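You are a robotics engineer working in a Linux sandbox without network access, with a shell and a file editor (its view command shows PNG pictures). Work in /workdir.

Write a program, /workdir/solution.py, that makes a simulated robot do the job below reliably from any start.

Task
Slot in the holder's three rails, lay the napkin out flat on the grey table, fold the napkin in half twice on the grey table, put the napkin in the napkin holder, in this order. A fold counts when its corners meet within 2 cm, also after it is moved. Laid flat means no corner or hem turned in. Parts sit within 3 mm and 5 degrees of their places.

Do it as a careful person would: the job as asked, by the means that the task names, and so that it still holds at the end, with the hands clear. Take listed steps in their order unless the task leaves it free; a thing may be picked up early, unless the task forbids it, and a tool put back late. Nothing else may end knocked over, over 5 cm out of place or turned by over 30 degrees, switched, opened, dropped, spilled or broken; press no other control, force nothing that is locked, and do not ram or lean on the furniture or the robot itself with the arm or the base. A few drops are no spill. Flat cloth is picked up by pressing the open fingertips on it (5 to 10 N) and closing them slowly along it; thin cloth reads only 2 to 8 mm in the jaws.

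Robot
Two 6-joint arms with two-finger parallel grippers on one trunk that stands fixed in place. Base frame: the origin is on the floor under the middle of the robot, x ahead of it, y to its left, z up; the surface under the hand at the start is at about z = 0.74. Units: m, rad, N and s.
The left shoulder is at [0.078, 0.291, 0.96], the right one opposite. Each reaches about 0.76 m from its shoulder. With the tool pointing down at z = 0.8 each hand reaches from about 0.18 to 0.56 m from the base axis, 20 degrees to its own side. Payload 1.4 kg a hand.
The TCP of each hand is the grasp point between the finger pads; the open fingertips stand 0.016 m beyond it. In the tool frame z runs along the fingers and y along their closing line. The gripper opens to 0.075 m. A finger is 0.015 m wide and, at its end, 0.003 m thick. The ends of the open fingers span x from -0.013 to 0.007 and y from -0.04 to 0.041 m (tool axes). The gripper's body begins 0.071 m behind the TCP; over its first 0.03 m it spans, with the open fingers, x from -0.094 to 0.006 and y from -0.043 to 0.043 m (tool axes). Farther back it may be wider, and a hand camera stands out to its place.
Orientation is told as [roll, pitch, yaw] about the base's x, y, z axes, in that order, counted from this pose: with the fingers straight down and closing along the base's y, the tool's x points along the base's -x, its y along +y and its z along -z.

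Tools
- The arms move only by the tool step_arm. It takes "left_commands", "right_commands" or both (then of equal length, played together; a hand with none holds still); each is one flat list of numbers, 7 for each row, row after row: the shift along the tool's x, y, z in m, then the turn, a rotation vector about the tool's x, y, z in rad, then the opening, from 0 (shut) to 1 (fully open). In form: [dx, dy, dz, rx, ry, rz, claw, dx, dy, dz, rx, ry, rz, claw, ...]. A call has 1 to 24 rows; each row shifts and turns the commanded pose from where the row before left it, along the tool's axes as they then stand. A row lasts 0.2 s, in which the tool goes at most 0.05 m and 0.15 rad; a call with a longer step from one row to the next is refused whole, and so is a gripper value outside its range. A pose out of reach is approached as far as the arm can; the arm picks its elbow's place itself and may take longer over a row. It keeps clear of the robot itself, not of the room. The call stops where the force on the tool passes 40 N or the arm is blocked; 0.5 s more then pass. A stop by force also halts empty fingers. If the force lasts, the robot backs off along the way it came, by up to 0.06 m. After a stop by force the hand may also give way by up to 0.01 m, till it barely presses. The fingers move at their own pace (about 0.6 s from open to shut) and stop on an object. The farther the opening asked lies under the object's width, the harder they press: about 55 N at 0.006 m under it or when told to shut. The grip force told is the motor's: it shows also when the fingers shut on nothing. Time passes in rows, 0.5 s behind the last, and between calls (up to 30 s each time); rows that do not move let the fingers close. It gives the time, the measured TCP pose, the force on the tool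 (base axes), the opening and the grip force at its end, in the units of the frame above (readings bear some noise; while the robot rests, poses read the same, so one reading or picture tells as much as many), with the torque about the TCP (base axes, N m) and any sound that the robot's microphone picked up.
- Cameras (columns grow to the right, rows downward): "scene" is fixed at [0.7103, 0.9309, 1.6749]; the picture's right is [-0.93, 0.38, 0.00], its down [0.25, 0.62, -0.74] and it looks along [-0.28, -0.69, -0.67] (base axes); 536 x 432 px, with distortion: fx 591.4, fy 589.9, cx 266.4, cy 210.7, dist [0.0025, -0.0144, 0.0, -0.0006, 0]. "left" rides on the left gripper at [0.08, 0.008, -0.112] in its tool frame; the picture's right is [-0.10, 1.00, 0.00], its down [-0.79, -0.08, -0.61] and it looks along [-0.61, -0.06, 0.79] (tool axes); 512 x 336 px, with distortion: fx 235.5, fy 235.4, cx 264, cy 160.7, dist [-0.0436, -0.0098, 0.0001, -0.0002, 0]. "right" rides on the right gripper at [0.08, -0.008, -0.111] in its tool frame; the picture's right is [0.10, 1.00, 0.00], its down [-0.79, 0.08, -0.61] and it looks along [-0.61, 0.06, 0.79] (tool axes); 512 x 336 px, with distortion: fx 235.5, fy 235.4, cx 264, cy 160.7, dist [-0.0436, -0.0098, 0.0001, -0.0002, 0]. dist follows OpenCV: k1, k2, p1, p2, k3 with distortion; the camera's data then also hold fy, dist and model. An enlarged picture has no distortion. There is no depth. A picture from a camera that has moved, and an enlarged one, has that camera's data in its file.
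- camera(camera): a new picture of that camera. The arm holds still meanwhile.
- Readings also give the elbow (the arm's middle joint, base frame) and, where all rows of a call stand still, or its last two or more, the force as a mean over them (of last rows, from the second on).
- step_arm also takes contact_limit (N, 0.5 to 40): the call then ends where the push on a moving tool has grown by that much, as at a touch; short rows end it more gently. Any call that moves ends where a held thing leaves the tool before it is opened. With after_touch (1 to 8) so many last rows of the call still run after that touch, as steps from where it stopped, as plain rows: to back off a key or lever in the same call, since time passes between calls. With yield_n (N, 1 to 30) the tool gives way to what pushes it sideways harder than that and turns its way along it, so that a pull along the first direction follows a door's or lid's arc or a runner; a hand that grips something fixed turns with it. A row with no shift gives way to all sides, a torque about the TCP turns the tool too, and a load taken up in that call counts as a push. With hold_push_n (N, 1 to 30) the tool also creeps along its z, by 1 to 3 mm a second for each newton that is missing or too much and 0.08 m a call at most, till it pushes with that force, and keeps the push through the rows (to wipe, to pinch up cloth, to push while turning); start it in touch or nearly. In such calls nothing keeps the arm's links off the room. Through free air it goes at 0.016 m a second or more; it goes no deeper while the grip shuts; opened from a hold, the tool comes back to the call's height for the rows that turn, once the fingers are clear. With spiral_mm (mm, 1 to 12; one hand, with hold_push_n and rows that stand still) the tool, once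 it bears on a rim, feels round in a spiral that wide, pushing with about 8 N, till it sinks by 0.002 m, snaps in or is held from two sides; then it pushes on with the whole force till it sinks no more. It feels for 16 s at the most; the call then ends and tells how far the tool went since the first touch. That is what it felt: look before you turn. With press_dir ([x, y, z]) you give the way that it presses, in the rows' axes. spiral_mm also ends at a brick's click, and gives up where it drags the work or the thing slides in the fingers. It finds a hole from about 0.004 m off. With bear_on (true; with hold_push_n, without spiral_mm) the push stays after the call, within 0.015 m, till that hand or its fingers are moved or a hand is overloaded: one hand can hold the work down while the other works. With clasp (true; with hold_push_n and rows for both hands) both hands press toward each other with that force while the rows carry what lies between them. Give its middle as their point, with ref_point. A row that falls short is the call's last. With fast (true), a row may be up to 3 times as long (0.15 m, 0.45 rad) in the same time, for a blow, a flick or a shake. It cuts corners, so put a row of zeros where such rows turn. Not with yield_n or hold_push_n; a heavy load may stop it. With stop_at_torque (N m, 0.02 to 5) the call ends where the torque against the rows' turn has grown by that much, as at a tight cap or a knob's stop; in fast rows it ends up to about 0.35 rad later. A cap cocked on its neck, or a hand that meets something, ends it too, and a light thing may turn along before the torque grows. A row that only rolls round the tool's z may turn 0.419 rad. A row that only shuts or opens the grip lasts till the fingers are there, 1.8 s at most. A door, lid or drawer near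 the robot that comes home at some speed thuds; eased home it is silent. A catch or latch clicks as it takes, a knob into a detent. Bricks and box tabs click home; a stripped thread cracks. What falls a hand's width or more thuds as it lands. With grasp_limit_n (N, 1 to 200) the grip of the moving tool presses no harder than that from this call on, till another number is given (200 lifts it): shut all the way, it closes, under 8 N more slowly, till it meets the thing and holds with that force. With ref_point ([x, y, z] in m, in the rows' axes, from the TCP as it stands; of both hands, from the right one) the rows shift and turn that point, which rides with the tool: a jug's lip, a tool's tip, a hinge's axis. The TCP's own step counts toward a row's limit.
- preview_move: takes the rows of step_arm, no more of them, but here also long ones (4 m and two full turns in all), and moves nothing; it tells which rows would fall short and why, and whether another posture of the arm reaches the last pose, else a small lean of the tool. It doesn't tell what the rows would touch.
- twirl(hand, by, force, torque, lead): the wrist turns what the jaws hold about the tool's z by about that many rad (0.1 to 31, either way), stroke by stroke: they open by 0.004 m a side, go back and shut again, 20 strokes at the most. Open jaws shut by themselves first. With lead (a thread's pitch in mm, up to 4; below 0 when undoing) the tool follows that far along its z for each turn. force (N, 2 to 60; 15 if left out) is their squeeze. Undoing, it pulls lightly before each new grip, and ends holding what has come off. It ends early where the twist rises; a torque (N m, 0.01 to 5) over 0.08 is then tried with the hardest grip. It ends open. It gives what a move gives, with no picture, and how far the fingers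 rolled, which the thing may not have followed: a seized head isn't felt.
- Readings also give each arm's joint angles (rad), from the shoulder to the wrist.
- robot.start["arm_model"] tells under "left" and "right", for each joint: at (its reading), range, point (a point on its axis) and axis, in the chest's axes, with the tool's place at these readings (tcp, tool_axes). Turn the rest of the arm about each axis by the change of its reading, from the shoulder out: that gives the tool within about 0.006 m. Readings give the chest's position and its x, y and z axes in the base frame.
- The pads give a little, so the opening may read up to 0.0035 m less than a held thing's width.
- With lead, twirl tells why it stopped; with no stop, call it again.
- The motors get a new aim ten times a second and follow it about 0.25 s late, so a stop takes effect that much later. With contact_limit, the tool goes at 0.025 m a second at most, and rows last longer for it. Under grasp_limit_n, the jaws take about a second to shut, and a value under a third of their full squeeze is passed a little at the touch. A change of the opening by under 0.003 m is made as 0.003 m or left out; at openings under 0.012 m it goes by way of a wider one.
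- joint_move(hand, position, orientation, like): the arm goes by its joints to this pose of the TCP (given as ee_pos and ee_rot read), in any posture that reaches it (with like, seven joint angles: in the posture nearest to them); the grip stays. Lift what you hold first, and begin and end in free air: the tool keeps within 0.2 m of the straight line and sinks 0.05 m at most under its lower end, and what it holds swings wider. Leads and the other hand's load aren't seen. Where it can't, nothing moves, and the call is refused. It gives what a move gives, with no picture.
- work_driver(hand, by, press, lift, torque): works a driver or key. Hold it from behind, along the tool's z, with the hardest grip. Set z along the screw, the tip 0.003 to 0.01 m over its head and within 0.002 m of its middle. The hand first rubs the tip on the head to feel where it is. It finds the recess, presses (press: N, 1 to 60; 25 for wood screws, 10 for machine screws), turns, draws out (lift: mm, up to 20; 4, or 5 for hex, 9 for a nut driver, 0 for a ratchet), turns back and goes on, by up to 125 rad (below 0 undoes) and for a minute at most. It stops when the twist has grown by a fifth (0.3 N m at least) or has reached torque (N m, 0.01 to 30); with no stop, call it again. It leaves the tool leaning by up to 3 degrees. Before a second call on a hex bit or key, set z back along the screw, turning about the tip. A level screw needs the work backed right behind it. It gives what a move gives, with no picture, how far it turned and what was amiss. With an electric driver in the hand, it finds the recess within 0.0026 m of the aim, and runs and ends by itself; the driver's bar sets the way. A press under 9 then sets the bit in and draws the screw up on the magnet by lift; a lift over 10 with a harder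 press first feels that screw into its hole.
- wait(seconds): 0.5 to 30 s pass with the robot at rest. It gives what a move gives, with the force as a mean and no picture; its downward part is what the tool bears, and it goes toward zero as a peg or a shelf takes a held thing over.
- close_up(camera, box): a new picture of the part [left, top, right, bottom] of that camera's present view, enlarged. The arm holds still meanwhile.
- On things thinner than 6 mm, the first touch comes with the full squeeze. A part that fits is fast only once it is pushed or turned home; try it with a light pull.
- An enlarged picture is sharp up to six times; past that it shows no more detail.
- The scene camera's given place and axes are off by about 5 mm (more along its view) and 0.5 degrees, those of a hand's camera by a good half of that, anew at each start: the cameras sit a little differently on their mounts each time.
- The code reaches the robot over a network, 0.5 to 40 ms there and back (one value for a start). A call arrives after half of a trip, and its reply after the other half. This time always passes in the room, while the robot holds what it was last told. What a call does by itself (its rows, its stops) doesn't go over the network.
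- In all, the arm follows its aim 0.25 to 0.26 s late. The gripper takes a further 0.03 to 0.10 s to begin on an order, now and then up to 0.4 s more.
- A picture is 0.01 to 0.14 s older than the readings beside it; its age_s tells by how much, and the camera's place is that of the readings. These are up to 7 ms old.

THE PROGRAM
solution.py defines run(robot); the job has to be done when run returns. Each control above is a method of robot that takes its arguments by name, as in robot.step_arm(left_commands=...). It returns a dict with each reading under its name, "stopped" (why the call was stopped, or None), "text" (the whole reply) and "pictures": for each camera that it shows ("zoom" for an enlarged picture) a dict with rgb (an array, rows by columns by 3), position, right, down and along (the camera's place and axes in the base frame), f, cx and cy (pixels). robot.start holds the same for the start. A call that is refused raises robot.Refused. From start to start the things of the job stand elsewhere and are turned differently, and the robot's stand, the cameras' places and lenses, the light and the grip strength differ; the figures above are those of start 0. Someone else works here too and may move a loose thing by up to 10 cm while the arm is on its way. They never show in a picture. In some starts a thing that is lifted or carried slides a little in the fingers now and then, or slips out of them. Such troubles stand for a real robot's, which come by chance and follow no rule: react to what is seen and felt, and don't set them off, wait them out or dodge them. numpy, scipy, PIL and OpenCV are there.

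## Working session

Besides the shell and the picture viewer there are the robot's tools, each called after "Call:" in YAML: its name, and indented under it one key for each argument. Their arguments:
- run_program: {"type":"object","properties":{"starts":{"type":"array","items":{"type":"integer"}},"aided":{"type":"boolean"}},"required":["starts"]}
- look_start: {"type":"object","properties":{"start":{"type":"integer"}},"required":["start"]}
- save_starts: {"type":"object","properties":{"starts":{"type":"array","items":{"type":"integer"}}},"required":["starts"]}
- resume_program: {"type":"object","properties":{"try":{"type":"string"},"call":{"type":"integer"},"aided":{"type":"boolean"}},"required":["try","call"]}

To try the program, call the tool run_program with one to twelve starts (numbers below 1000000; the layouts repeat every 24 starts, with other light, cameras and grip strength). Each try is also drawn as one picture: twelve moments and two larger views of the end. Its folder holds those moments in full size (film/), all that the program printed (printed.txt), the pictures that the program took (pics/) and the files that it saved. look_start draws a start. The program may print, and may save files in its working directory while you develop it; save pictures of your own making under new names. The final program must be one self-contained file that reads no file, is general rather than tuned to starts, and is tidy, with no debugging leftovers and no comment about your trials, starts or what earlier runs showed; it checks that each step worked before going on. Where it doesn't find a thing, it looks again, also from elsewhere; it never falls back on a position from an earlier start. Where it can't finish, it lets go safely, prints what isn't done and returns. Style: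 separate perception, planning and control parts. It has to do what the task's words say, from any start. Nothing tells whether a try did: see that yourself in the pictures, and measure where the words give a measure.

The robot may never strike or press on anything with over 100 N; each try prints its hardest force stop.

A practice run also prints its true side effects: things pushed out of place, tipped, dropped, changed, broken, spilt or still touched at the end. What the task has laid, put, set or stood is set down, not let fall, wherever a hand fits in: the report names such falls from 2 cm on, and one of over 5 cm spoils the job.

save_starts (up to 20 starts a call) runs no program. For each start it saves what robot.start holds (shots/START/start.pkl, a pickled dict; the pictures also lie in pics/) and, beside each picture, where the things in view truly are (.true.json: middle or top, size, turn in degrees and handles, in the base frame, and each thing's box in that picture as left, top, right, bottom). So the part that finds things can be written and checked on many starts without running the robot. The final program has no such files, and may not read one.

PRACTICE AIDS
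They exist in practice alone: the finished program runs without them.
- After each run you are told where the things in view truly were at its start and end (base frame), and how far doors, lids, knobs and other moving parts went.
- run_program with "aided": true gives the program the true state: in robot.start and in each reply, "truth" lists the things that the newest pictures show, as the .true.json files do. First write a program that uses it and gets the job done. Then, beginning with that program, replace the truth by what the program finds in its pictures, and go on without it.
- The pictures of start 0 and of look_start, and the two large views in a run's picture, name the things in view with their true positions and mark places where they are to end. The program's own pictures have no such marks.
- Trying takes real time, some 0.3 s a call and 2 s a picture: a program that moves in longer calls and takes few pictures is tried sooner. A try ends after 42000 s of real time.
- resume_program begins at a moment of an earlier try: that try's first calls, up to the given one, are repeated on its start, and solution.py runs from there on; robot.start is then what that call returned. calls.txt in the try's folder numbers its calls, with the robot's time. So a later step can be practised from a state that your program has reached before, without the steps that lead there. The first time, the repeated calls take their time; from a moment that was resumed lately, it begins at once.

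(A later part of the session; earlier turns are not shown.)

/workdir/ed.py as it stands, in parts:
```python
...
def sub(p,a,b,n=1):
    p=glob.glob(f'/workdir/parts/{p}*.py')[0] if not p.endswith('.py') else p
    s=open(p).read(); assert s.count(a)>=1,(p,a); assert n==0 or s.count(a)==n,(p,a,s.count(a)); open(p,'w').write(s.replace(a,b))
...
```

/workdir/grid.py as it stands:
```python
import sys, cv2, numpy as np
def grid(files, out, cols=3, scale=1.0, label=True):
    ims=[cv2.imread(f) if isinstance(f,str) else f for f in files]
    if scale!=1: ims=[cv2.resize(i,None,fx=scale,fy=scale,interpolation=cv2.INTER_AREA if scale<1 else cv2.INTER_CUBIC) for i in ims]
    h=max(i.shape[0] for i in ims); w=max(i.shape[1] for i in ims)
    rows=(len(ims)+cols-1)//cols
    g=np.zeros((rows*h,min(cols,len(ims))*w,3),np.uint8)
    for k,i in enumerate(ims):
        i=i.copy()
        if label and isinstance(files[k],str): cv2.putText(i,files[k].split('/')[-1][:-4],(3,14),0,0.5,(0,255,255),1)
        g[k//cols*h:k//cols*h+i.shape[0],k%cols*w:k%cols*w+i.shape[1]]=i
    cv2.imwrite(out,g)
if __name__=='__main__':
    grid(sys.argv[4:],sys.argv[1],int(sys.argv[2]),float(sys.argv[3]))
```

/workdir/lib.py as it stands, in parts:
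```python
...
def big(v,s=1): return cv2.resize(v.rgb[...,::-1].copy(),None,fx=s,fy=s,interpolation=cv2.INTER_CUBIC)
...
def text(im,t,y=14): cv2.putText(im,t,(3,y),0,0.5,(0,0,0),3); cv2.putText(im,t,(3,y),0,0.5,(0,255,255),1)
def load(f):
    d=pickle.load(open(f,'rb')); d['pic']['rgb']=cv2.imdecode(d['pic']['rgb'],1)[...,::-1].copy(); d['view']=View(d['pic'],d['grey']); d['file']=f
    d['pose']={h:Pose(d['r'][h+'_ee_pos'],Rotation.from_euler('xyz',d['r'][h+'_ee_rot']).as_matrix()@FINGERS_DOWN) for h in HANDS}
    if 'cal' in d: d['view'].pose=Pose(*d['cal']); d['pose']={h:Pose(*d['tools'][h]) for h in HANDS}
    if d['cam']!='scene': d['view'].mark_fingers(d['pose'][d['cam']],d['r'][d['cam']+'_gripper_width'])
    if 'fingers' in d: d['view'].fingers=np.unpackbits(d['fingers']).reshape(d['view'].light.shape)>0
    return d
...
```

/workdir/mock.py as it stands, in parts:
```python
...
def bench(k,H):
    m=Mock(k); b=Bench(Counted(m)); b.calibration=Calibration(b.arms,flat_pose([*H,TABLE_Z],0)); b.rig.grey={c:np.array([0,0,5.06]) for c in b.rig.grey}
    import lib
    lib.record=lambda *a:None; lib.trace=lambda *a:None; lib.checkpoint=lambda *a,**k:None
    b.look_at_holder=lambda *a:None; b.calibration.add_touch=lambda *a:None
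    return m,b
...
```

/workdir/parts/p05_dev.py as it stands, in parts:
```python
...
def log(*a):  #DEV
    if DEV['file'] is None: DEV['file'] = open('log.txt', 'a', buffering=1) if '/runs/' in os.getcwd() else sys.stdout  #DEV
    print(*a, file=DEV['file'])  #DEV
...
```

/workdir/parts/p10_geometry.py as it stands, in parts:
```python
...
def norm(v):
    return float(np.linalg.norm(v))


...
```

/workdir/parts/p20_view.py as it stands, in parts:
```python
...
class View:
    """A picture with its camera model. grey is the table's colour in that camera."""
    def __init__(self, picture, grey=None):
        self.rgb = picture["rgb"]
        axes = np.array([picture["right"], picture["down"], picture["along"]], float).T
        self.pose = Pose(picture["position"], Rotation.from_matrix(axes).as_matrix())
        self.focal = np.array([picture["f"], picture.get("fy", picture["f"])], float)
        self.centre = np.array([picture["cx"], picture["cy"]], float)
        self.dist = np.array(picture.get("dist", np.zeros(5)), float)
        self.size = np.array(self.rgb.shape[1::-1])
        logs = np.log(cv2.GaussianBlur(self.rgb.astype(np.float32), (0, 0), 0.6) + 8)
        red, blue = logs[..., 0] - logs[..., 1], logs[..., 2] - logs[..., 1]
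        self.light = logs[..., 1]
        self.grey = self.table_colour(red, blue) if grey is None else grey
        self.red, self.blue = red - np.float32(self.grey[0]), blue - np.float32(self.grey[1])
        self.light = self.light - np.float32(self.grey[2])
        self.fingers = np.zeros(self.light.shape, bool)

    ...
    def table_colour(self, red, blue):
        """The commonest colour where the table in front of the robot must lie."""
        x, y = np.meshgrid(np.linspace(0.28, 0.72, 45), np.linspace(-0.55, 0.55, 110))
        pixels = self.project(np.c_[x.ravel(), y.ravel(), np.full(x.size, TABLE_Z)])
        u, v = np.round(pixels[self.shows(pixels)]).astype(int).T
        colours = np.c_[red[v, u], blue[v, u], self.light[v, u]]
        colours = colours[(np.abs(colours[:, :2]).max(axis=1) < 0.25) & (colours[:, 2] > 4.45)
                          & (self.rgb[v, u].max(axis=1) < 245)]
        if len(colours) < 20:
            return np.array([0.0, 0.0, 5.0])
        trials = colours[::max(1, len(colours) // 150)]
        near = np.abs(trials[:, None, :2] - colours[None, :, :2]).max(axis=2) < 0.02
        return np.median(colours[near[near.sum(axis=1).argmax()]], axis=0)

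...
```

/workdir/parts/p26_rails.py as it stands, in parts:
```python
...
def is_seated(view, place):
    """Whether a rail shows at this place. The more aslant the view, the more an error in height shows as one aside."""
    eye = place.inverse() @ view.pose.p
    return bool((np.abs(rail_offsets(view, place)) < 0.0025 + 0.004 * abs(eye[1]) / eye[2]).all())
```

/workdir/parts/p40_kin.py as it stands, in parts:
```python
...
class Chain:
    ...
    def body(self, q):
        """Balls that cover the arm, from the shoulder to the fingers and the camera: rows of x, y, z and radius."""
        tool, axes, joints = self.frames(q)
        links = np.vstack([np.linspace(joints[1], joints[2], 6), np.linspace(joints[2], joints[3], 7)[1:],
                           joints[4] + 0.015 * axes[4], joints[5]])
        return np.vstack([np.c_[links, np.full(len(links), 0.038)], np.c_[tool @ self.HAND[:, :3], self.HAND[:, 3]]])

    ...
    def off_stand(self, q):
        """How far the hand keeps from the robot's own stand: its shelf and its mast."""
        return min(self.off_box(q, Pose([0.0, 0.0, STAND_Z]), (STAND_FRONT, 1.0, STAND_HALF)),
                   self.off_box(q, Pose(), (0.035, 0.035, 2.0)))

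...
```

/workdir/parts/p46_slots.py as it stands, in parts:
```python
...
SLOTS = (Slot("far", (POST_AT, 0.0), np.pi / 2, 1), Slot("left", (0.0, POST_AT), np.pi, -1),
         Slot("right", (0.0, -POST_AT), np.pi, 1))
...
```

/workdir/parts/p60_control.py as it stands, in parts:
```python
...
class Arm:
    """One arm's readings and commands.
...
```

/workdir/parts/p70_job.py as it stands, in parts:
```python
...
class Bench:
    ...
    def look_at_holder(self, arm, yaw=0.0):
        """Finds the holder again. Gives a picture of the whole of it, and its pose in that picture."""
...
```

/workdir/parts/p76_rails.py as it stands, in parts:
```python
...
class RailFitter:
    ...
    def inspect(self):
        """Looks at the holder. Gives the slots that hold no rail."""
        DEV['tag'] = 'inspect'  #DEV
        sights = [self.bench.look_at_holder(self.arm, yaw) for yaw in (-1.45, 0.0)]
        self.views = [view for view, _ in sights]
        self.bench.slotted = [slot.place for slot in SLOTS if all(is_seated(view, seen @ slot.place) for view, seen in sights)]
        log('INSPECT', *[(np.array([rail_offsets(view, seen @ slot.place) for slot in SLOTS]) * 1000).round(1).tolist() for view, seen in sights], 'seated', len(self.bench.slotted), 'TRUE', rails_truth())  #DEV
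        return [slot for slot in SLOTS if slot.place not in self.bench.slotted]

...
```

View /workdir/view/a.png

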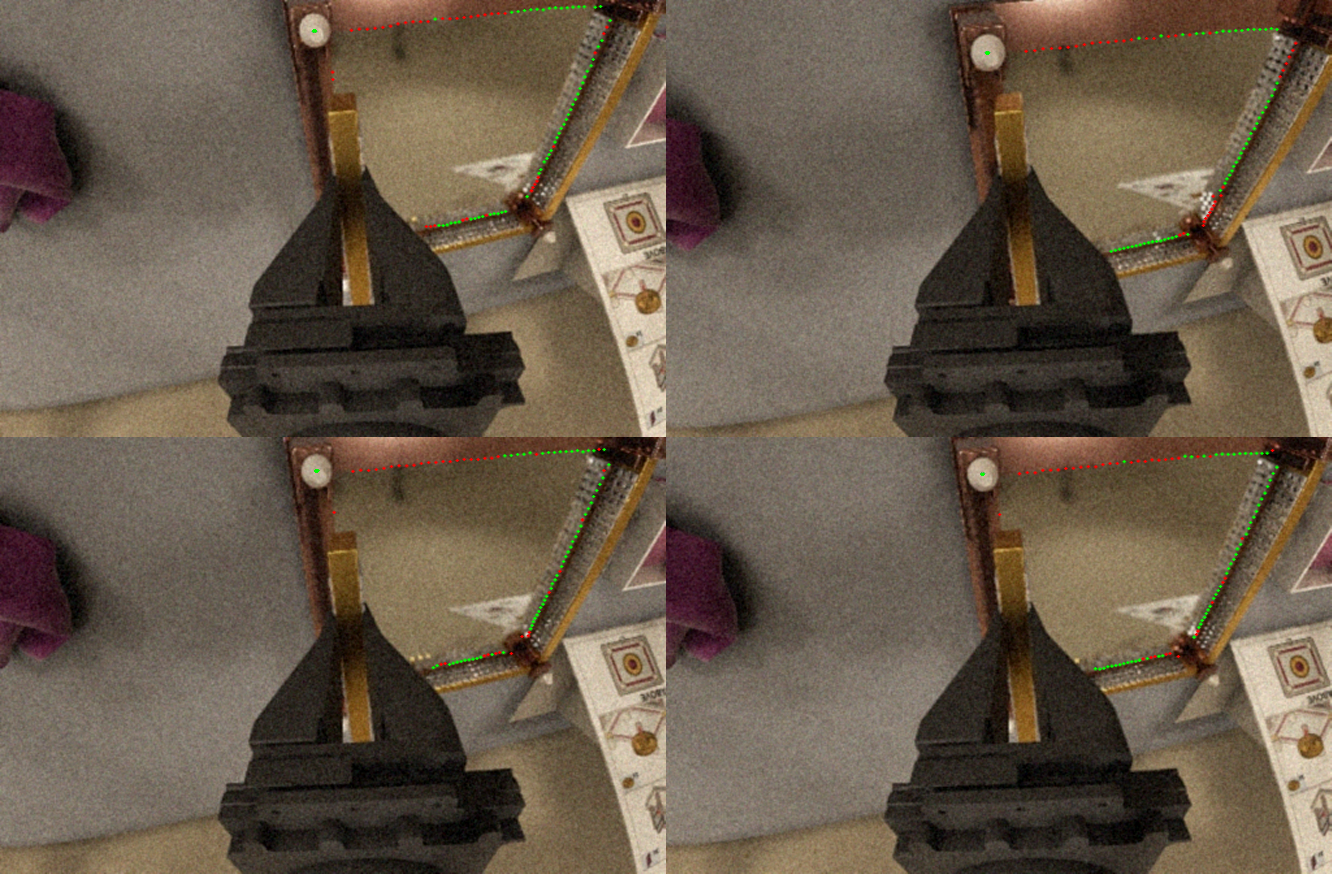

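```bash
cd /workdir && ls shots | wc -l && cat > t23.py <<'EOF'
from lib import *
rows=[]
starts={int(k):pickle.load(open(f'shots/{k}/start.pkl','rb')) for k in os.listdir('shots')}
for f in glob.glob('runs/03*/ck_cal.pkl'): 
    k=int(f.split('start')[1].split('/')[0].split('_')[0])
    if k not in starts: starts[k]=pickle.load(open(f,'rb'))['start']
ims=[]
for k,s in sorted(starts.items()):
    for c in ('scene','left','right'):
        v=View(s['pictures'][c]); rows.append((v.grey[2],k,c,v.grey.round(2),np.percentile(v.light+v.grey[2],[10,25,50,75,90]).round(2),v))
rows.sort(key=lambda r:r[0])
for r in rows[:8]+rows[-5:]+[r for r in rows if r[1]==25]: print(r[1:5])
print(len(starts), [ (r[1],r[2]) for r in rows if abs(r[0]-r[4][3])>.45])
for r in [r for r in rows if r[1]==25]+rows[:3]:
    im=big(r[5],.8); text(im,f'{r[1]} {r[2]}'); ims.append(im)
grid(ims,'view/a.png',3)
EOF
python3 t23.py
```

```text
24
(20, 'right', array([ 0.03, -0.03,  4.74], dtype=float32), array([3.78, 4.01, 4.52, 4.72, 4.79]))
(25, 'scene', array([ 0.07, -0.04,  4.81], dtype=float32), array([3.9 , 4.16, 4.63, 4.8 , 4.88]))
(7, 'right', array([ 0.05, -0.07,  4.87], dtype=float32), array([3.92, 4.15, 4.56, 4.85, 4.97]))
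(58, 'right', array([ 0.03, -0.04,  4.88], dtype=float32), array([3.89, 4.14, 4.65, 4.88, 4.99]))
(5, 'left', array([ 0.05, -0.07,  4.88], dtype=float32), array([3.88, 4.33, 4.72, 4.89, 5.02]))
(3, 'scene', array([ 0.01, -0.01,  4.88], dtype=float32), array([3.99, 4.29, 4.75, 4.91, 5.02]))
(62, 'scene', array([ 0.01, -0.03,  4.89], dtype=float32), array([3.86, 4.14, 4.71, 4.88, 4.99]))
(58, 'left', array([ 0.02, -0.05,  4.89], dtype=float32), array([3.93, 4.25, 4.71, 4.9 , 5.04]))
(79, 'left', array([ 0.02, -0.04,  5.29], dtype=float32), array([4.24, 4.63, 5.07, 5.29, 5.41]))
(45, 'left', array([ 0.02, -0.03,  5.29], dtype=float32), array([4.23, 4.59, 5.06, 5.29, 5.42]))
(2, 'left', array([-0.02,  0.01,  5.3 ], dtype=float32), array([4.27, 4.53, 5.02, 5.25, 5.32]))
(40, 'right', array([-0.01, -0.02,  5.32], dtype=float32), array([4.35, 4.6 , 5.13, 5.32, 5.38]))
(2, 'right', array([-0.01, -0.01,  5.33], dtype=float32), array([4.38, 4.61, 5.22, 5.35, 5.41]))
(25, 'scene', array([ 0.07, -0.04,  4.81], dtype=float32), array([3.9 , 4.16, 4.63, 4.8 , 4.88]))
(25, 'right', array([ 0.05, -0.06,  4.99], dtype=float32), array([4.15, 4.33, 4.67, 4.95, 5.06]))
(25, 'left', array([0., 0., 5.]), array([3.14, 3.39, 3.83, 4.1 , 4.23]))
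36 [(25, 'left')]
```

View /workdir/view/a.png

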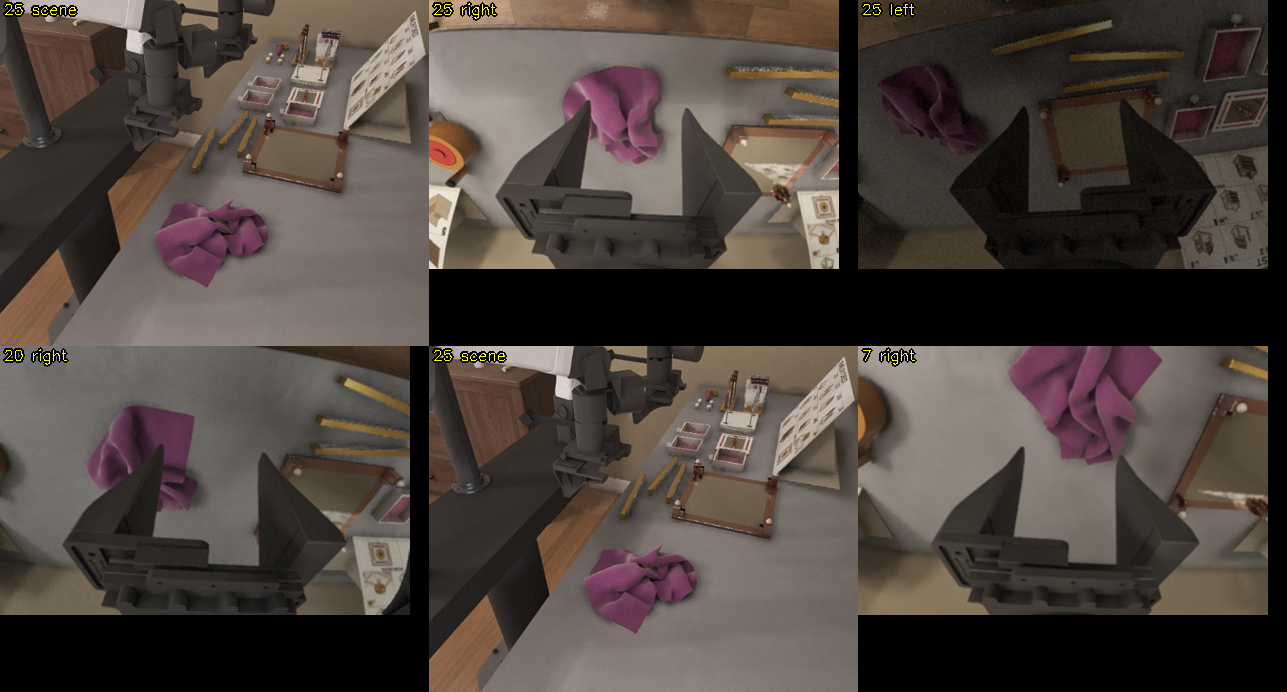

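Call:
save_starts:
  starts: [1000,1001,1002,1003,1004,1005,1006,1007,1008,1009,1010,1011,1012,1013,1014,1015,1016,1017,1018,1019]

```text
shots/1000: start.pkl, pics/000_scene.true.json, pics/000_right.true.json, pics/000_left.true.json
shots/1001: start.pkl, pics/000_scene.true.json, pics/000_right.true.json, pics/000_left.true.json
shots/1002: start.pkl, pics/000_scene.true.json, pics/000_right.true.json, pics/000_left.true.json
shots/1003: start.pkl, pics/000_scene.true.json, pics/000_right.true.json, pics/000_left.true.json
shots/1004: start.pkl, pics/000_scene.true.json, pics/000_right.true.json, pics/000_left.true.json
shots/1005: start.pkl, pics/000_scene.true.json, pics/000_right.true.json, pics/000_left.true.json
shots/1006: start.pkl, pics/000_scene.true.json, pics/000_right.true.json, pics/000_left.true.json
shots/1007: start.pkl, pics/000_scene.true.json, pics/000_right.true.json, pics/000_left.true.json
shots/1008: start.pkl, pics/000_scene.true.json, pics/000_right.true.json, pics/000_left.true.json
shots/1009: start.pkl, pics/000_scene.true.json, pics/000_right.true.json, pics/000_left.true.json
shots/1010: start.pkl, pics/000_scene.true.json, pics/000_right.true.json, pics/000_left.true.json
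shots/1011: start.pkl, pics/000_scene.true.json, pics/000_right.true.json, pics/000_left.true.json
shots/1012: start.pkl, pics/000_scene.true.json, pics/000_right.true.json, pics/000_left.true.json
shots/1013: start.pkl, pics/000_scene.true.json, pics/000_right.true.json, pics/000_left.true.json
shots/1014: start.pkl, pics/000_scene.true.json, pics/000_right.true.json, pics/000_left.true.json
shots/1015: start.pkl, pics/000_scene.true.json, pics/000_right.true.json, pics/000_left.true.json
shots/1016: start.pkl, pics/000_scene.true.json, pics/000_right.true.json, pics/000_left.true.json
shots/1017: start.pkl, pics/000_scene.true.json, pics/000_right.true.json, pics/000_left.true.json
shots/1018: start.pkl, pics/000_scene.true.json, pics/000_right.true.json, pics/000_left.true.json
shots/1019: start.pkl, pics/000_scene.true.json, pics/000_right.true.json, pics/000_left.true.json
```

```bash
cd /workdir && cat ed.py && du -sh shots runs && df -h /workdir | tail -1
```

```text
import glob
def sub(p,a,b,n=1):
    p=glob.glob(f'/workdir/parts/{p}*.py')[0] if not p.endswith('.py') else p
    s=open(p).read(); assert s.count(a)>=1,(p,a); assert n==0 or s.count(a)==n,(p,a,s.count(a)); open(p,'w').write(s.replace(a,b))
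def cut(p,a,b,new=''):
    """replace from marker a up to (not including) marker b (None = end of file)"""
    p=glob.glob(f'/workdir/parts/{p}*.py')[0] if not p.endswith('.py') else p
    s=open(p).read(); i=s.index(a); j=len(s) if b is None else s.index(b,i+1); open(p,'w').write(s[:i]+new+s[j:])
109M	shots
2.7G	runs
/dev/vda        252G  4.3G   77G   6% /
```

Call:
save_starts:
  starts: [1020,1021,1022,1023,1024,1025,1026,1027,1028,1029,1030,1031,1032,1033,1034,1035,1036,1037,1038,1039]

```text
shots/1020: start.pkl, pics/000_scene.true.json, pics/000_right.true.json, pics/000_left.true.json
shots/1021: start.pkl, pics/000_scene.true.json, pics/000_right.true.json, pics/000_left.true.json
shots/1022: start.pkl, pics/000_scene.true.json, pics/000_right.true.json, pics/000_left.true.json
shots/1023: start.pkl, pics/000_scene.true.json, pics/000_right.true.json, pics/000_left.true.json
shots/1024: start.pkl, pics/000_scene.true.json, pics/000_right.true.json, pics/000_left.true.json
shots/1025: start.pkl, pics/000_scene.true.json, pics/000_right.true.json, pics/000_left.true.json
shots/1026: start.pkl, pics/000_scene.true.json, pics/000_right.true.json, pics/000_left.true.json
shots/1027: start.pkl, pics/000_scene.true.json, pics/000_right.true.json, pics/000_left.true.json
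shots/1028: start.pkl, pics/000_scene.true.json, pics/000_right.true.json, pics/000_left.true.json
shots/1029: start.pkl, pics/000_scene.true.json, pics/000_right.true.json, pics/000_left.true.json
shots/1030: start.pkl, pics/000_scene.true.json, pics/000_right.true.json, pics/000_left.true.json
shots/1031: start.pkl, pics/000_scene.true.json, pics/000_right.true.json, pics/000_left.true.json
shots/1032: start.pkl, pics/000_scene.true.json, pics/000_right.true.json, pics/000_left.true.json
shots/1033: start.pkl, pics/000_scene.true.json, pics/000_right.true.json, pics/000_left.true.json
shots/1034: start.pkl, pics/000_scene.true.json, pics/000_right.true.json, pics/000_left.true.json
shots/1035: start.pkl, pics/000_scene.true.json, pics/000_right.true.json, pics/000_left.true.json
shots/1036: start.pkl, pics/000_scene.true.json, pics/000_right.true.json, pics/000_left.true.json
shots/1037: start.pkl, pics/000_scene.true.json, pics/000_right.true.json, pics/000_left.true.json
shots/1038: start.pkl, pics/000_scene.true.json, pics/000_right.true.json, pics/000_left.true.json
shots/1039: start.pkl, pics/000_scene.true.json, pics/000_right.true.json, pics/000_left.true.json
```

Call:
save_starts:
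  starts: [1040,1041,1042,1043,1044,1045,1046,1047,1048,1049,1050,1051,1052,1053,1054,1055,1056,1057,1058,1059]

```text
shots/1040: start.pkl, pics/000_scene.true.json, pics/000_right.true.json, pics/000_left.true.json
shots/1041: start.pkl, pics/000_scene.true.json, pics/000_right.true.json, pics/000_left.true.json
shots/1042: start.pkl, pics/000_scene.true.json, pics/000_right.true.json, pics/000_left.true.json
shots/1043: start.pkl, pics/000_scene.true.json, pics/000_right.true.json, pics/000_left.true.json
shots/1044: start.pkl, pics/000_scene.true.json, pics/000_right.true.json, pics/000_left.true.json
shots/1045: start.pkl, pics/000_scene.true.json, pics/000_right.true.json, pics/000_left.true.json
shots/1046: start.pkl, pics/000_scene.true.json, pics/000_right.true.json, pics/000_left.true.json
shots/1047: start.pkl, pics/000_scene.true.json, pics/000_right.true.json, pics/000_left.true.json
shots/1048: start.pkl, pics/000_scene.true.json, pics/000_right.true.json, pics/000_left.true.json
shots/1049: start.pkl, pics/000_scene.true.json, pics/000_right.true.json, pics/000_left.true.json
shots/1050: start.pkl, pics/000_scene.true.json, pics/000_right.true.json, pics/000_left.true.json
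shots/1051: start.pkl, pics/000_scene.true.json, pics/000_right.true.json, pics/000_left.true.json
shots/1052: start.pkl, pics/000_scene.true.json, pics/000_right.true.json, pics/000_left.true.json
shots/1053: start.pkl, pics/000_scene.true.json, pics/000_right.true.json, pics/000_left.true.json
shots/1054: start.pkl, pics/000_scene.true.json, pics/000_right.true.json, pics/000_left.true.json
shots/1055: start.pkl, pics/000_scene.true.json, pics/000_right.true.json, pics/000_left.true.json
shots/1056: start.pkl, pics/000_scene.true.json, pics/000_right.true.json, pics/000_left.true.json
shots/1057: start.pkl, pics/000_scene.true.json, pics/000_right.true.json, pics/000_left.true.json
shots/1058: start.pkl, pics/000_scene.true.json, pics/000_right.true.json, pics/000_left.true.json
shots/1059: start.pkl, pics/000_scene.true.json, pics/000_right.true.json, pics/000_left.true.json
```

```bash
cd /workdir && cat > t23.py <<'EOF'
from lib import *
rows=[]
starts={int(k):f'shots/{k}/start.pkl' for k in os.listdir('shots')}
for f in glob.glob('runs/03*/ck_cal.pkl'): 
    k=int(f.split('start')[1].split('/')[0].split('_')[0])
    if k not in starts: starts[k]=f
for k,f in sorted(starts.items()):
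    s=pickle.load(open(f,'rb')); s=s.get('start',s)
    for c in ('scene','left','right'):
        v=View(s['pictures'][c]); g=v.rgb[...,1].astype(np.float32); lvl=np.percentile(g,75)
        hp=g-cv2.GaussianBlur(g,(0,0),1.0); noise=np.median(np.abs(hp))/lvl; sharp=np.percentile(np.abs(cv2.GaussianBlur(g,(0,0),.7)-cv2.GaussianBlur(g,(0,0),1.4)),99)/np.percentile(np.abs(cv2.GaussianBlur(g,(0,0),2.5)-cv2.GaussianBlur(g,(0,0),5)),99)
        rows.append(dict(k=k,c=c,lvl=lvl,noise=noise,sharp=sharp,red=v.grey[0],blue=v.grey[1],low=np.percentile(g,3)/lvl,sat=(v.rgb.max(axis=2)>250).mean(),im=big(v,.5)))
ims=[]
for key in ('lvl','noise','sharp','red','blue','low','sat'):
    rows.sort(key=lambda r:r[key]); print(key,[(r['k'],r['c'][0],round(float(r[key]),3)) for r in rows[:4]+[rows[len(rows)//2]]+rows[-4:]])
    for r in rows[:1]+rows[-2:]:
        im=r['im'].copy()[:168,:256]; text(im,f"{key} {r['k']} {r['c']}"); ims.append(im)
grid(ims,'view/a.png',6)
EOF
python3 t23.py
```

```text
lvl [(25, 'l', 53.0), (1012, 's', 94.0), (1030, 'l', 103.0), (20, 'r', 104.0), (1009, 'r', 151.0), (1010, 's', 196.0), (1051, 'r', 199.0), (2, 'r', 202.0), (1011, 's', 206.0)]
noise [(1031, 'r', 0.003), (1049, 'r', 0.003), (1051, 'r', 0.003), (0, 'r', 0.003), (1032, 'l', 0.006), (1050, 'l', 0.012), (1053, 'l', 0.013), (1012, 's', 0.013), (25, 'l', 0.027)]
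sharp [(1038, 'r', 0.395), (14, 'r', 0.408), (1018, 'r', 0.414), (1036, 'r', 0.432), (1038, 'l', 0.67), (1008, 'l', 0.884), (1006, 's', 0.888), (1024, 'l', 0.889), (1029, 'l', 0.924)]
red [(1002, 'l', -0.086), (1012, 'r', -0.064), (72, 'r', -0.059), (4, 'r', -0.059), (8, 'r', 0.018), (5, 'r', 0.077), (7, 's', 0.096), (1020, 'r', 0.107), (1028, 'l', 0.114)]
blue [(1020, 's', -0.114), (5, 's', -0.099), (1020, 'r', -0.097), (7, 's', -0.093), (1048, 'l', -0.026), (0, 'r', 0.05), (6, 's', 0.053), (1002, 'l', 0.066), (1006, 'r', 0.074)]
low [(1012, 's', 0.16), (1040, 's', 0.167), (25, 'l', 0.17), (1050, 's', 0.178), (1028, 'l', 0.248), (1009, 'l', 0.311), (1046, 'l', 0.314), (58, 's', 0.32), (1021, 's', 0.35)]
sat [(1012, 's', 0.0), (25, 'l', 0.0), (1050, 's', 0.0), (1055, 's', 0.0), (1009, 'r', 0.002), (1049, 'l', 0.081), (1056, 'l', 0.081), (1027, 's', 0.081), (79, 'l', 0.086)]
```

View /workdir/view/a.png

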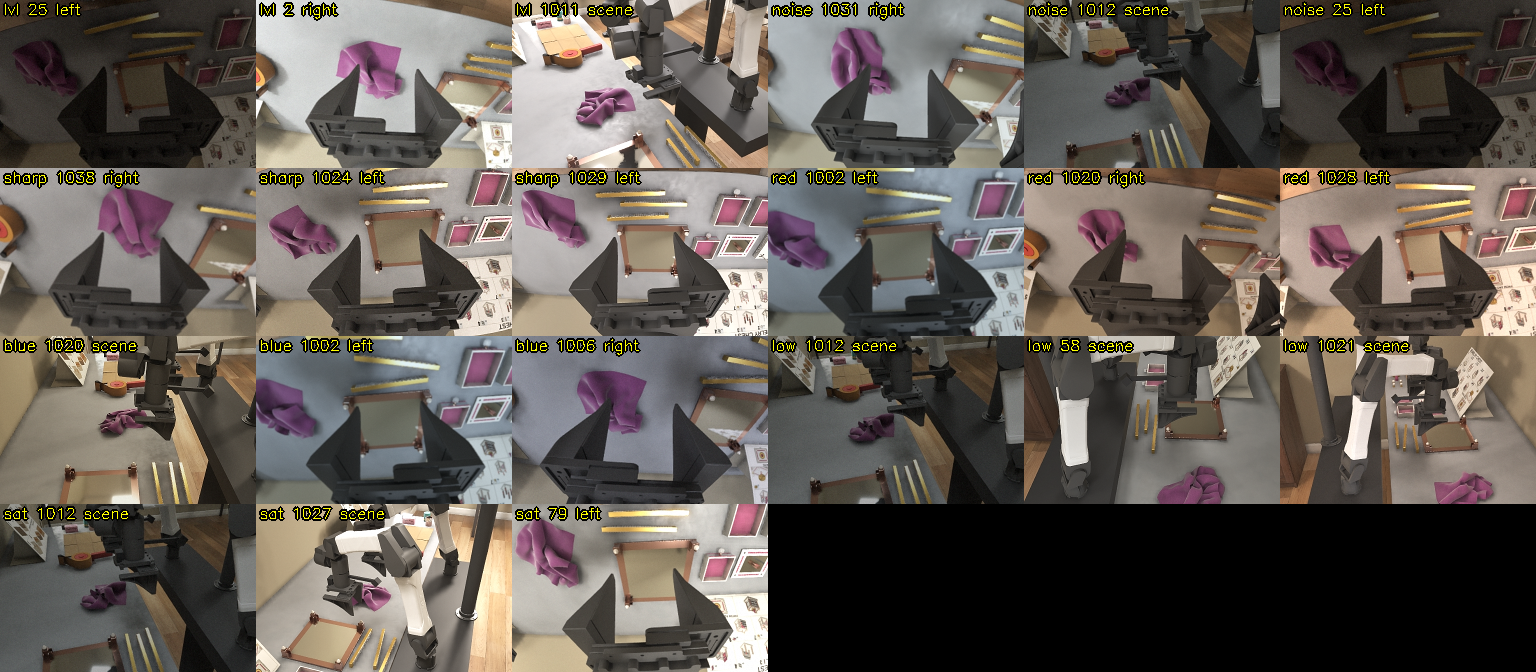

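```bash
cd /workdir && python3 - <<'EOF'
from ed import *
sub('p20',"""        logs = np.log(cv2.GaussianBlur(self.rgb.astype(np.float32), (0, 0), 0.6) + 8)
""","""        level = max(np.percentile(self.rgb[..., 1], 75), 1.0) if grey is None else np.exp(grey[2])
        logs = np.log(cv2.GaussianBlur(self.rgb.astype(np.float32), (0, 0), 0.6 if level > 80 else 0.9) + np.float32(0.05 * level))
""")
sub('p20',"""        colours = colours[(np.abs(colours[:, :2]).max(axis=1) < 0.25) & (colours[:, 2] > 4.45)
                          & (self.rgb[v, u].max(axis=1) < 245)]
        if len(colours) < 20:
            return np.array([0.0, 0.0, 5.0])
""","""        bright = np.percentile(self.light, 75)
        colours = colours[(np.abs(colours[:, :2]).max(axis=1) < 0.25) & (colours[:, 2] > bright - 0.5)
                          & (self.rgb[v, u].max(axis=1) < 245)]
        if len(colours) < 20:
            return np.array([0.0, 0.0, bright])
""")
sub('p76',"""        sights = [self.bench.look_at_holder(self.arm, yaw) for yaw in (-1.45, 0.0)]
        self.views = [view for view, _ in sights]
        self.bench.slotted = [slot.place for slot in SLOTS if all(is_seated(view, seen @ slot.place) for view, seen in sights)]
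""","""        sights, votes = [], np.zeros(len(SLOTS), int)
        for yaw in (-1.45, 0.0, -0.75):
            if len(sights) < 2 or 1 in votes:
                sights.append(self.bench.look_at_holder(self.arm, yaw))
                votes += [is_seated(sights[-1][0], sights[-1][1] @ slot.place) for slot in SLOTS]
        self.views = [view for view, _ in sights]
        self.bench.slotted = [slot.place for slot, count in zip(SLOTS, votes) if count >= 2]
""")
EOF
grep -n -m3 -B4 -A3 "body" runs/039_start62/log.txt | cut -c1-330 | head -24; grep -h "TEXT" runs/03[4-9]*/log.txt | sed 's/[-0-9.]\+/N/g' | cut -c1-230 | sort | uniq -c | sort -rn | head -20
```

```text
170-RAILS [([0.238, 0.339], -84)] strays 0
171-    t=146.1 real=153 l n=4 tip=[226.  355.7 921.1] miss=[1.8 0.1 2.9] rot=[ 0.1 -0.9 -0. ] lag=[ 11.  10. -18.  14.  15.  18.] F=[-3.8, 2.3, -2.3] w=0.0741 gf=0.1 
172-  pic 34 left examine
173-  EXAMINE [0.238 0.339] [([0.231, 0.335], -82, 0.88, '')]
174:    TEXT left hand out of reach, approached as far as the arm can: row 12 (row 12: the arm would meet the robot's body; short by 0.007 m and 0.122 rad)
175-    t=150.4 real=156 l n=24 tip=[196.  318.8 881.8] miss=[ 43.7 -46.4 -49.8] rot=[  1.3   0.1 101.6] lag=[  34.   82.  170. -249.   26. 1690.] F=[0.1, 1.0, 3.4] w=0.0521 gf=0.0 
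176-  RESYNC left [ 2. -2.  0.  0.  2.  2.] 151.1 
177:    TEXT left hand out of reach, approached as far as the arm can: row 2 (row 2: the arm would meet the robot's body; short by 0.005 m and 0.07 rad)
178-    t=152.0 real=157 l n=16 tip=[196.1 318.2 881.2] miss=[ 43.6 -45.8 -49.2] rot=[  1.5   0.1 100.3] lag=[  40.   36.  182. -264.   29. 1799.] F=[0.3, -0.4, 1.4] w=0.0282 gf=0.0 
179-  RESYNC left [ 0.  2.  0. -2.  0.  0.] 152.7 
180-  pic 35 left aim
181-  aim [-5.4  2.7 -0.1] -0.9
182:    TEXT left hand out of reach, approached as far as the arm can: row 1 (row 1: the arm would meet the robot's body; short by 0.006 m and 0.07 rad)
183-    t=153.5 real=159 l n=17 tip=[196.4 318.2 881.7] miss=[  44.3  -40.2 -104.7] rot=[ 1.2  0.2 99.3] lag=[   9.  295.  298. -588.   29. 1750.] F=[-0.6, -0.2, 0.8] w=0.0282 gf=0.1 
184-  RESYNC left [ 0.  0.  0. -2.  0.  2.] 154.2 
185-    TEXT left hand out of reach, approached as far as the arm can: row 1 (row 1: the arm would meet the robot's body; short by 0.006 m and 0.07 rad)
     74     TEXT left hand out of reach, approached as far as the arm can: row N (row N: the arm would meet the robot's body; short by N m and N rad)
      6     TEXT left hand out of reach, approached as far as the arm can: row N (row N: the arm would meet the other arm; short by N m and N rad)
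      4     TEXT stopped in row N (left hand): the held thing left the tool; the commanded pose is now the measured one
      4     TEXT right hand out of reach, approached as far as the arm can: row N (row N: the arm would meet the other arm; short by N m and N rad)
      4     TEXT left hand out of reach, approached as far as the arm can: row N (row N: joint N, N at its end (N is at the shoulder); short by N m and N rad)
      2     TEXT stopped in row N (left hand): the arm was blocked; the commanded pose is now the measured one
      2     TEXT left hand out of reach, approached as far as the arm can: row N (row N: joint N at its end (N is at the shoulder); short by N m and N rad)
      1     TEXT stopped in row N (right hand): the held thing left the tool; the commanded pose is now the measured one
```

```bash
cd /workdir && cat mock.py | head -50; cat > t24.py <<'EOF'
from lib import *
s=pickle.load(open('runs/039_start62/ck_cal.pkl','rb'))['start']; arm=Arm('left',s)
d=load('runs/039_start62/rec/035.pkl'); q=d['qs']['left']; B=arm.chain.body(q); print(q, arm.chain.off_stand(q)); print(B[:6].round(3))
G=np.linalg.norm(B[:6,None,:3]-B[None,14:,:3],axis=-1)-B[:6,None,3]-B[None,14:,3]; print(G.round(3))
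m=[]
for f in glob.glob('runs/039_*/rec/0[0-4]*.pkl'):
    d=pickle.load(open(f,'rb')); B=arm.chain.body(d['qs']['left']); m.append(((np.linalg.norm(B[:5,None,:3]-B[None,14:,:3],axis=-1)-B[:5,None,3]-B[None,14:,3]).min(),f[10:],d['tag']))
print([(round(a,3),b,c) for a,b,c in sorted(m) if '62' not in b][:8])
EOF
python3 t24.py; grep -n -B2 -A2 "body" runs/039_start58/log.txt | cut -c1-250 | head -12
```

```text
from lib import *
class Mock:
    class Refused(Exception): pass
    def __init__(s,k):
        s.start,_=shot(k); s.arms={h:Arm(h,s.start) for h in HANDS}; s.q={h:a.motors for h,a in s.arms.items()}; s.cmd={h:a.pose for h,a in s.arms.items()}; s.w={h:.075 for h in HANDS}; s.t=0; s.poly=None; s.mingap=1; s.minstand=1
    def reply(s):
        r=dict(s.start); r.update(time_s=s.t,stopped=None,text='')
        for h in HANDS: r[h+'_joint angles']=np.insert(s.q[h],2,0).tolist(); r[h+'_gripper_width']=max(s.w[h],.0025); r[h+'_gripper_force']=50.*(s.w[h]==0)
        return r
    def step_arm(s,left_commands=None,right_commands=None,**kw):
        rows={h:np.reshape(c,(-1,7)) for h,c in zip(HANDS,(left_commands,right_commands)) if c is not None}
        for i in range(len(next(iter(rows.values())))):
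            for h,R in rows.items():
                r=R[i]; assert norm(r[:3])<=.05 and norm(r[3:6])<=.15 and 0<=r[6]<=1,r
                s.cmd[h]=s.cmd[h]@Pose(r[:3],rot(r[3:6])); q=s.arms[h].told.solve(s.cmd[h],s.q[h])[0]
                s.q[h]=q-np.clip(q-s.q[h],Arm.BEHIND,Arm.AHEAD); s.w[h]=r[6]*.075
            s.t+=.2; s.mingap=min(s.mingap,arms_apart({s.arms[h]:s.q[h] for h in HANDS})); s.minstand=min([s.minstand]+[s.arms[h].told.off_stand(s.q[h]) for h in HANDS])
        s.t+=.5; return s.reply()
    def draw(s,pic):
        v=View(pic,np.zeros(3)); im=np.full(pic['rgb'].shape,150,np.uint8)
        if s.poly is not None:
            P=np.vstack([np.linspace(a,b,20) for a,b in zip(s.poly,np.roll(s.poly,-1,0))]); cv2.fillPoly(im,[(v.project(P)*16).astype(np.int32)],(150,70,130),cv2.LINE_AA,4)
        pic['rgb']=im; return pic
    def camera(s,camera):
        pic=dict(s.start['pictures'][camera])
        if camera in HANDS:
            c=s.arms[camera].told.forward(s.q[camera])@s.arms[camera].told_mount; pic.update(position=c.p,right=c.R[:,0],down=c.R[:,1],along=c.R[:,2])
        return dict(pictures={camera:s.draw(pic)})
    def close_up(s,camera,box):
        pic=s.camera(camera)['pictures'][camera]; H,W=pic['rgb'].shape[:2]; l,t,r,b=box; assert 0<=l<r<=W and 0<=t<b<=H,box
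        z=min(W/(r-l),H/(b-t)); pic.update(f=pic['f']*z,fy=pic['f']*z,cx=(pic['cx']-(l+r)/2)*z+W/2,cy=(pic['cy']-(t+b)/2)*z+H/2,dist=np.zeros(5))
        return dict(pictures={'zoom':s.draw(pic)})
def bench(k,H):
    m=Mock(k); b=Bench(Counted(m)); b.calibration=Calibration(b.arms,flat_pose([*H,TABLE_Z],0)); b.rig.grey={c:np.array([0,0,5.06]) for c in b.rig.grey}
    import lib
    lib.record=lambda *a:None; lib.trace=lambda *a:None; lib.checkpoint=lambda *a,**k:None
    b.look_at_holder=lambda *a:None; b.calibration.add_touch=lambda *a:None
    return m,b
def rect(frame,half): return np.array([frame@[u*half[0],v*half[1],0] for u,v in((-1,-1),(1,-1),(1,1),(-1,1))])
if __name__=='__main__':
  for H,var in (((.54,.255),0),((.49,.105),1),((.44,.155),2)):
    m,b=bench(0,H); DEV['variant']=var; sp=Spreader(b); m.poly=rect(flat_pose(sp.place(.435,0),0),SPREAD)
    n=b.survey(sp.place(.435,0)); print(sp.try_once(n,[],True),m.t,m.mingap,m.minstand)
    sheet=sp.lay_flat(); f=Folder(b); lay=f.lay; halves=[HALVED[::-1],QUARTERED,QUARTERED]
    def lay2(arms,crease,*a,**k): lay(arms,crease,*a,**k); m.poly=rect(crease@Pose([.082,0,0]),halves.pop(0))
    f.lay=lay2; q=f.fold_twice(sheet); print(m.t,m.mingap,m.minstand); print(f.put_in_holder(q),m.t,m.mingap,m.minstand); stand_clear(b)
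[-0.0781 -0.3158  2.4172  1.0023  1.534  -0.2323] 0.04864762444215278
[[ 0.08   0.301  0.96   0.038]
 [ 0.064  0.3    1.01   0.038]
 [ 0.047  0.299  1.06   0.038]
 [ 0.031  0.298  1.111  0.038]
 [ 0.015  0.296  1.161  0.038]
 [-0.002  0.295  1.211  0.038]]
[[0.102 0.017 0.054 0.081 0.067 0.132 0.141 0.074 0.087]
 [0.107 0.006 0.054 0.121 0.097 0.148 0.157 0.091 0.104]
 [0.126 0.033 0.077 0.166 0.136 0.174 0.184 0.122 0.134]
 [0.156 0.077 0.114 0.214 0.18  0.209 0.218 0.161 0.172]
 [0.193 0.126 0.158 0.264 0.227 0.249 0.258 0.205 0.215]
 [0.235 0.176 0.205 0.314 0.276 0.292 0.301 0.252 0.261]]
[(np.float64(0.071), 'tart40/rec/035.pkl', 'aim'), (np.float64(0.076), 'tart67/rec/035.pkl', 'aim'), (np.float64(0.076), 'tart67/rec/034.pkl', 'examine'), (np.float64(0.085), 'tart79/rec/026.pkl', 'aim'), (np.float64(0.087), 'tart67/rec/036.pkl', 'aim'), (np.float64(0.092), 'tart40/rec/036.pkl', 'aim'), (np.float64(0.092), 'tart58/rec/015.pkl', 'rails'), (np.float64(0.092), 'tart58/rec/047.pkl', 'rails')]
173-  pic 36 left aim
174-  aim [ 1.2 -0.8  0. ] 0.1
175:    TEXT left hand out of reach, approached as far as the arm can: row 2 (row 2: the arm would meet the robot's body; short by 0.008 m and 0.0 rad)
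176-    t=137.4 real=155 l n=3 tip=[176.4 185.1 764.8] miss=[ -4.6   1.6 -12.8] rot=[-0.1 -0.2  0. ] lag=[ 17.  53.  47. -86. -16.  26.] F=[1.2, 1.3, 2.4] w=0.0284 gf=0.0 
177-  RESYNC left [ 2.  2.  0.  0. -2.  2.] 138.1 
178:    TEXT left hand out of reach, approached as far as the arm can: row 1 (row 1: the arm would meet the robot's body; short by 0.012 m and 0.017 rad)
179-    t=138.8 real=156 l n=1 tip=[174.9 186.4 760.9] miss=[-3.   0.3 -8.9] rot=[-0.  -0.2 -0.1] lag=[ 19.  44.  35. -65.   6.  26.] F=[-0.4, -0.6, 2.7] w=0.0284 gf=0.1 
180-  RESYNC left [0. 2. 0. 2. 0. 2.] 139.6 
```

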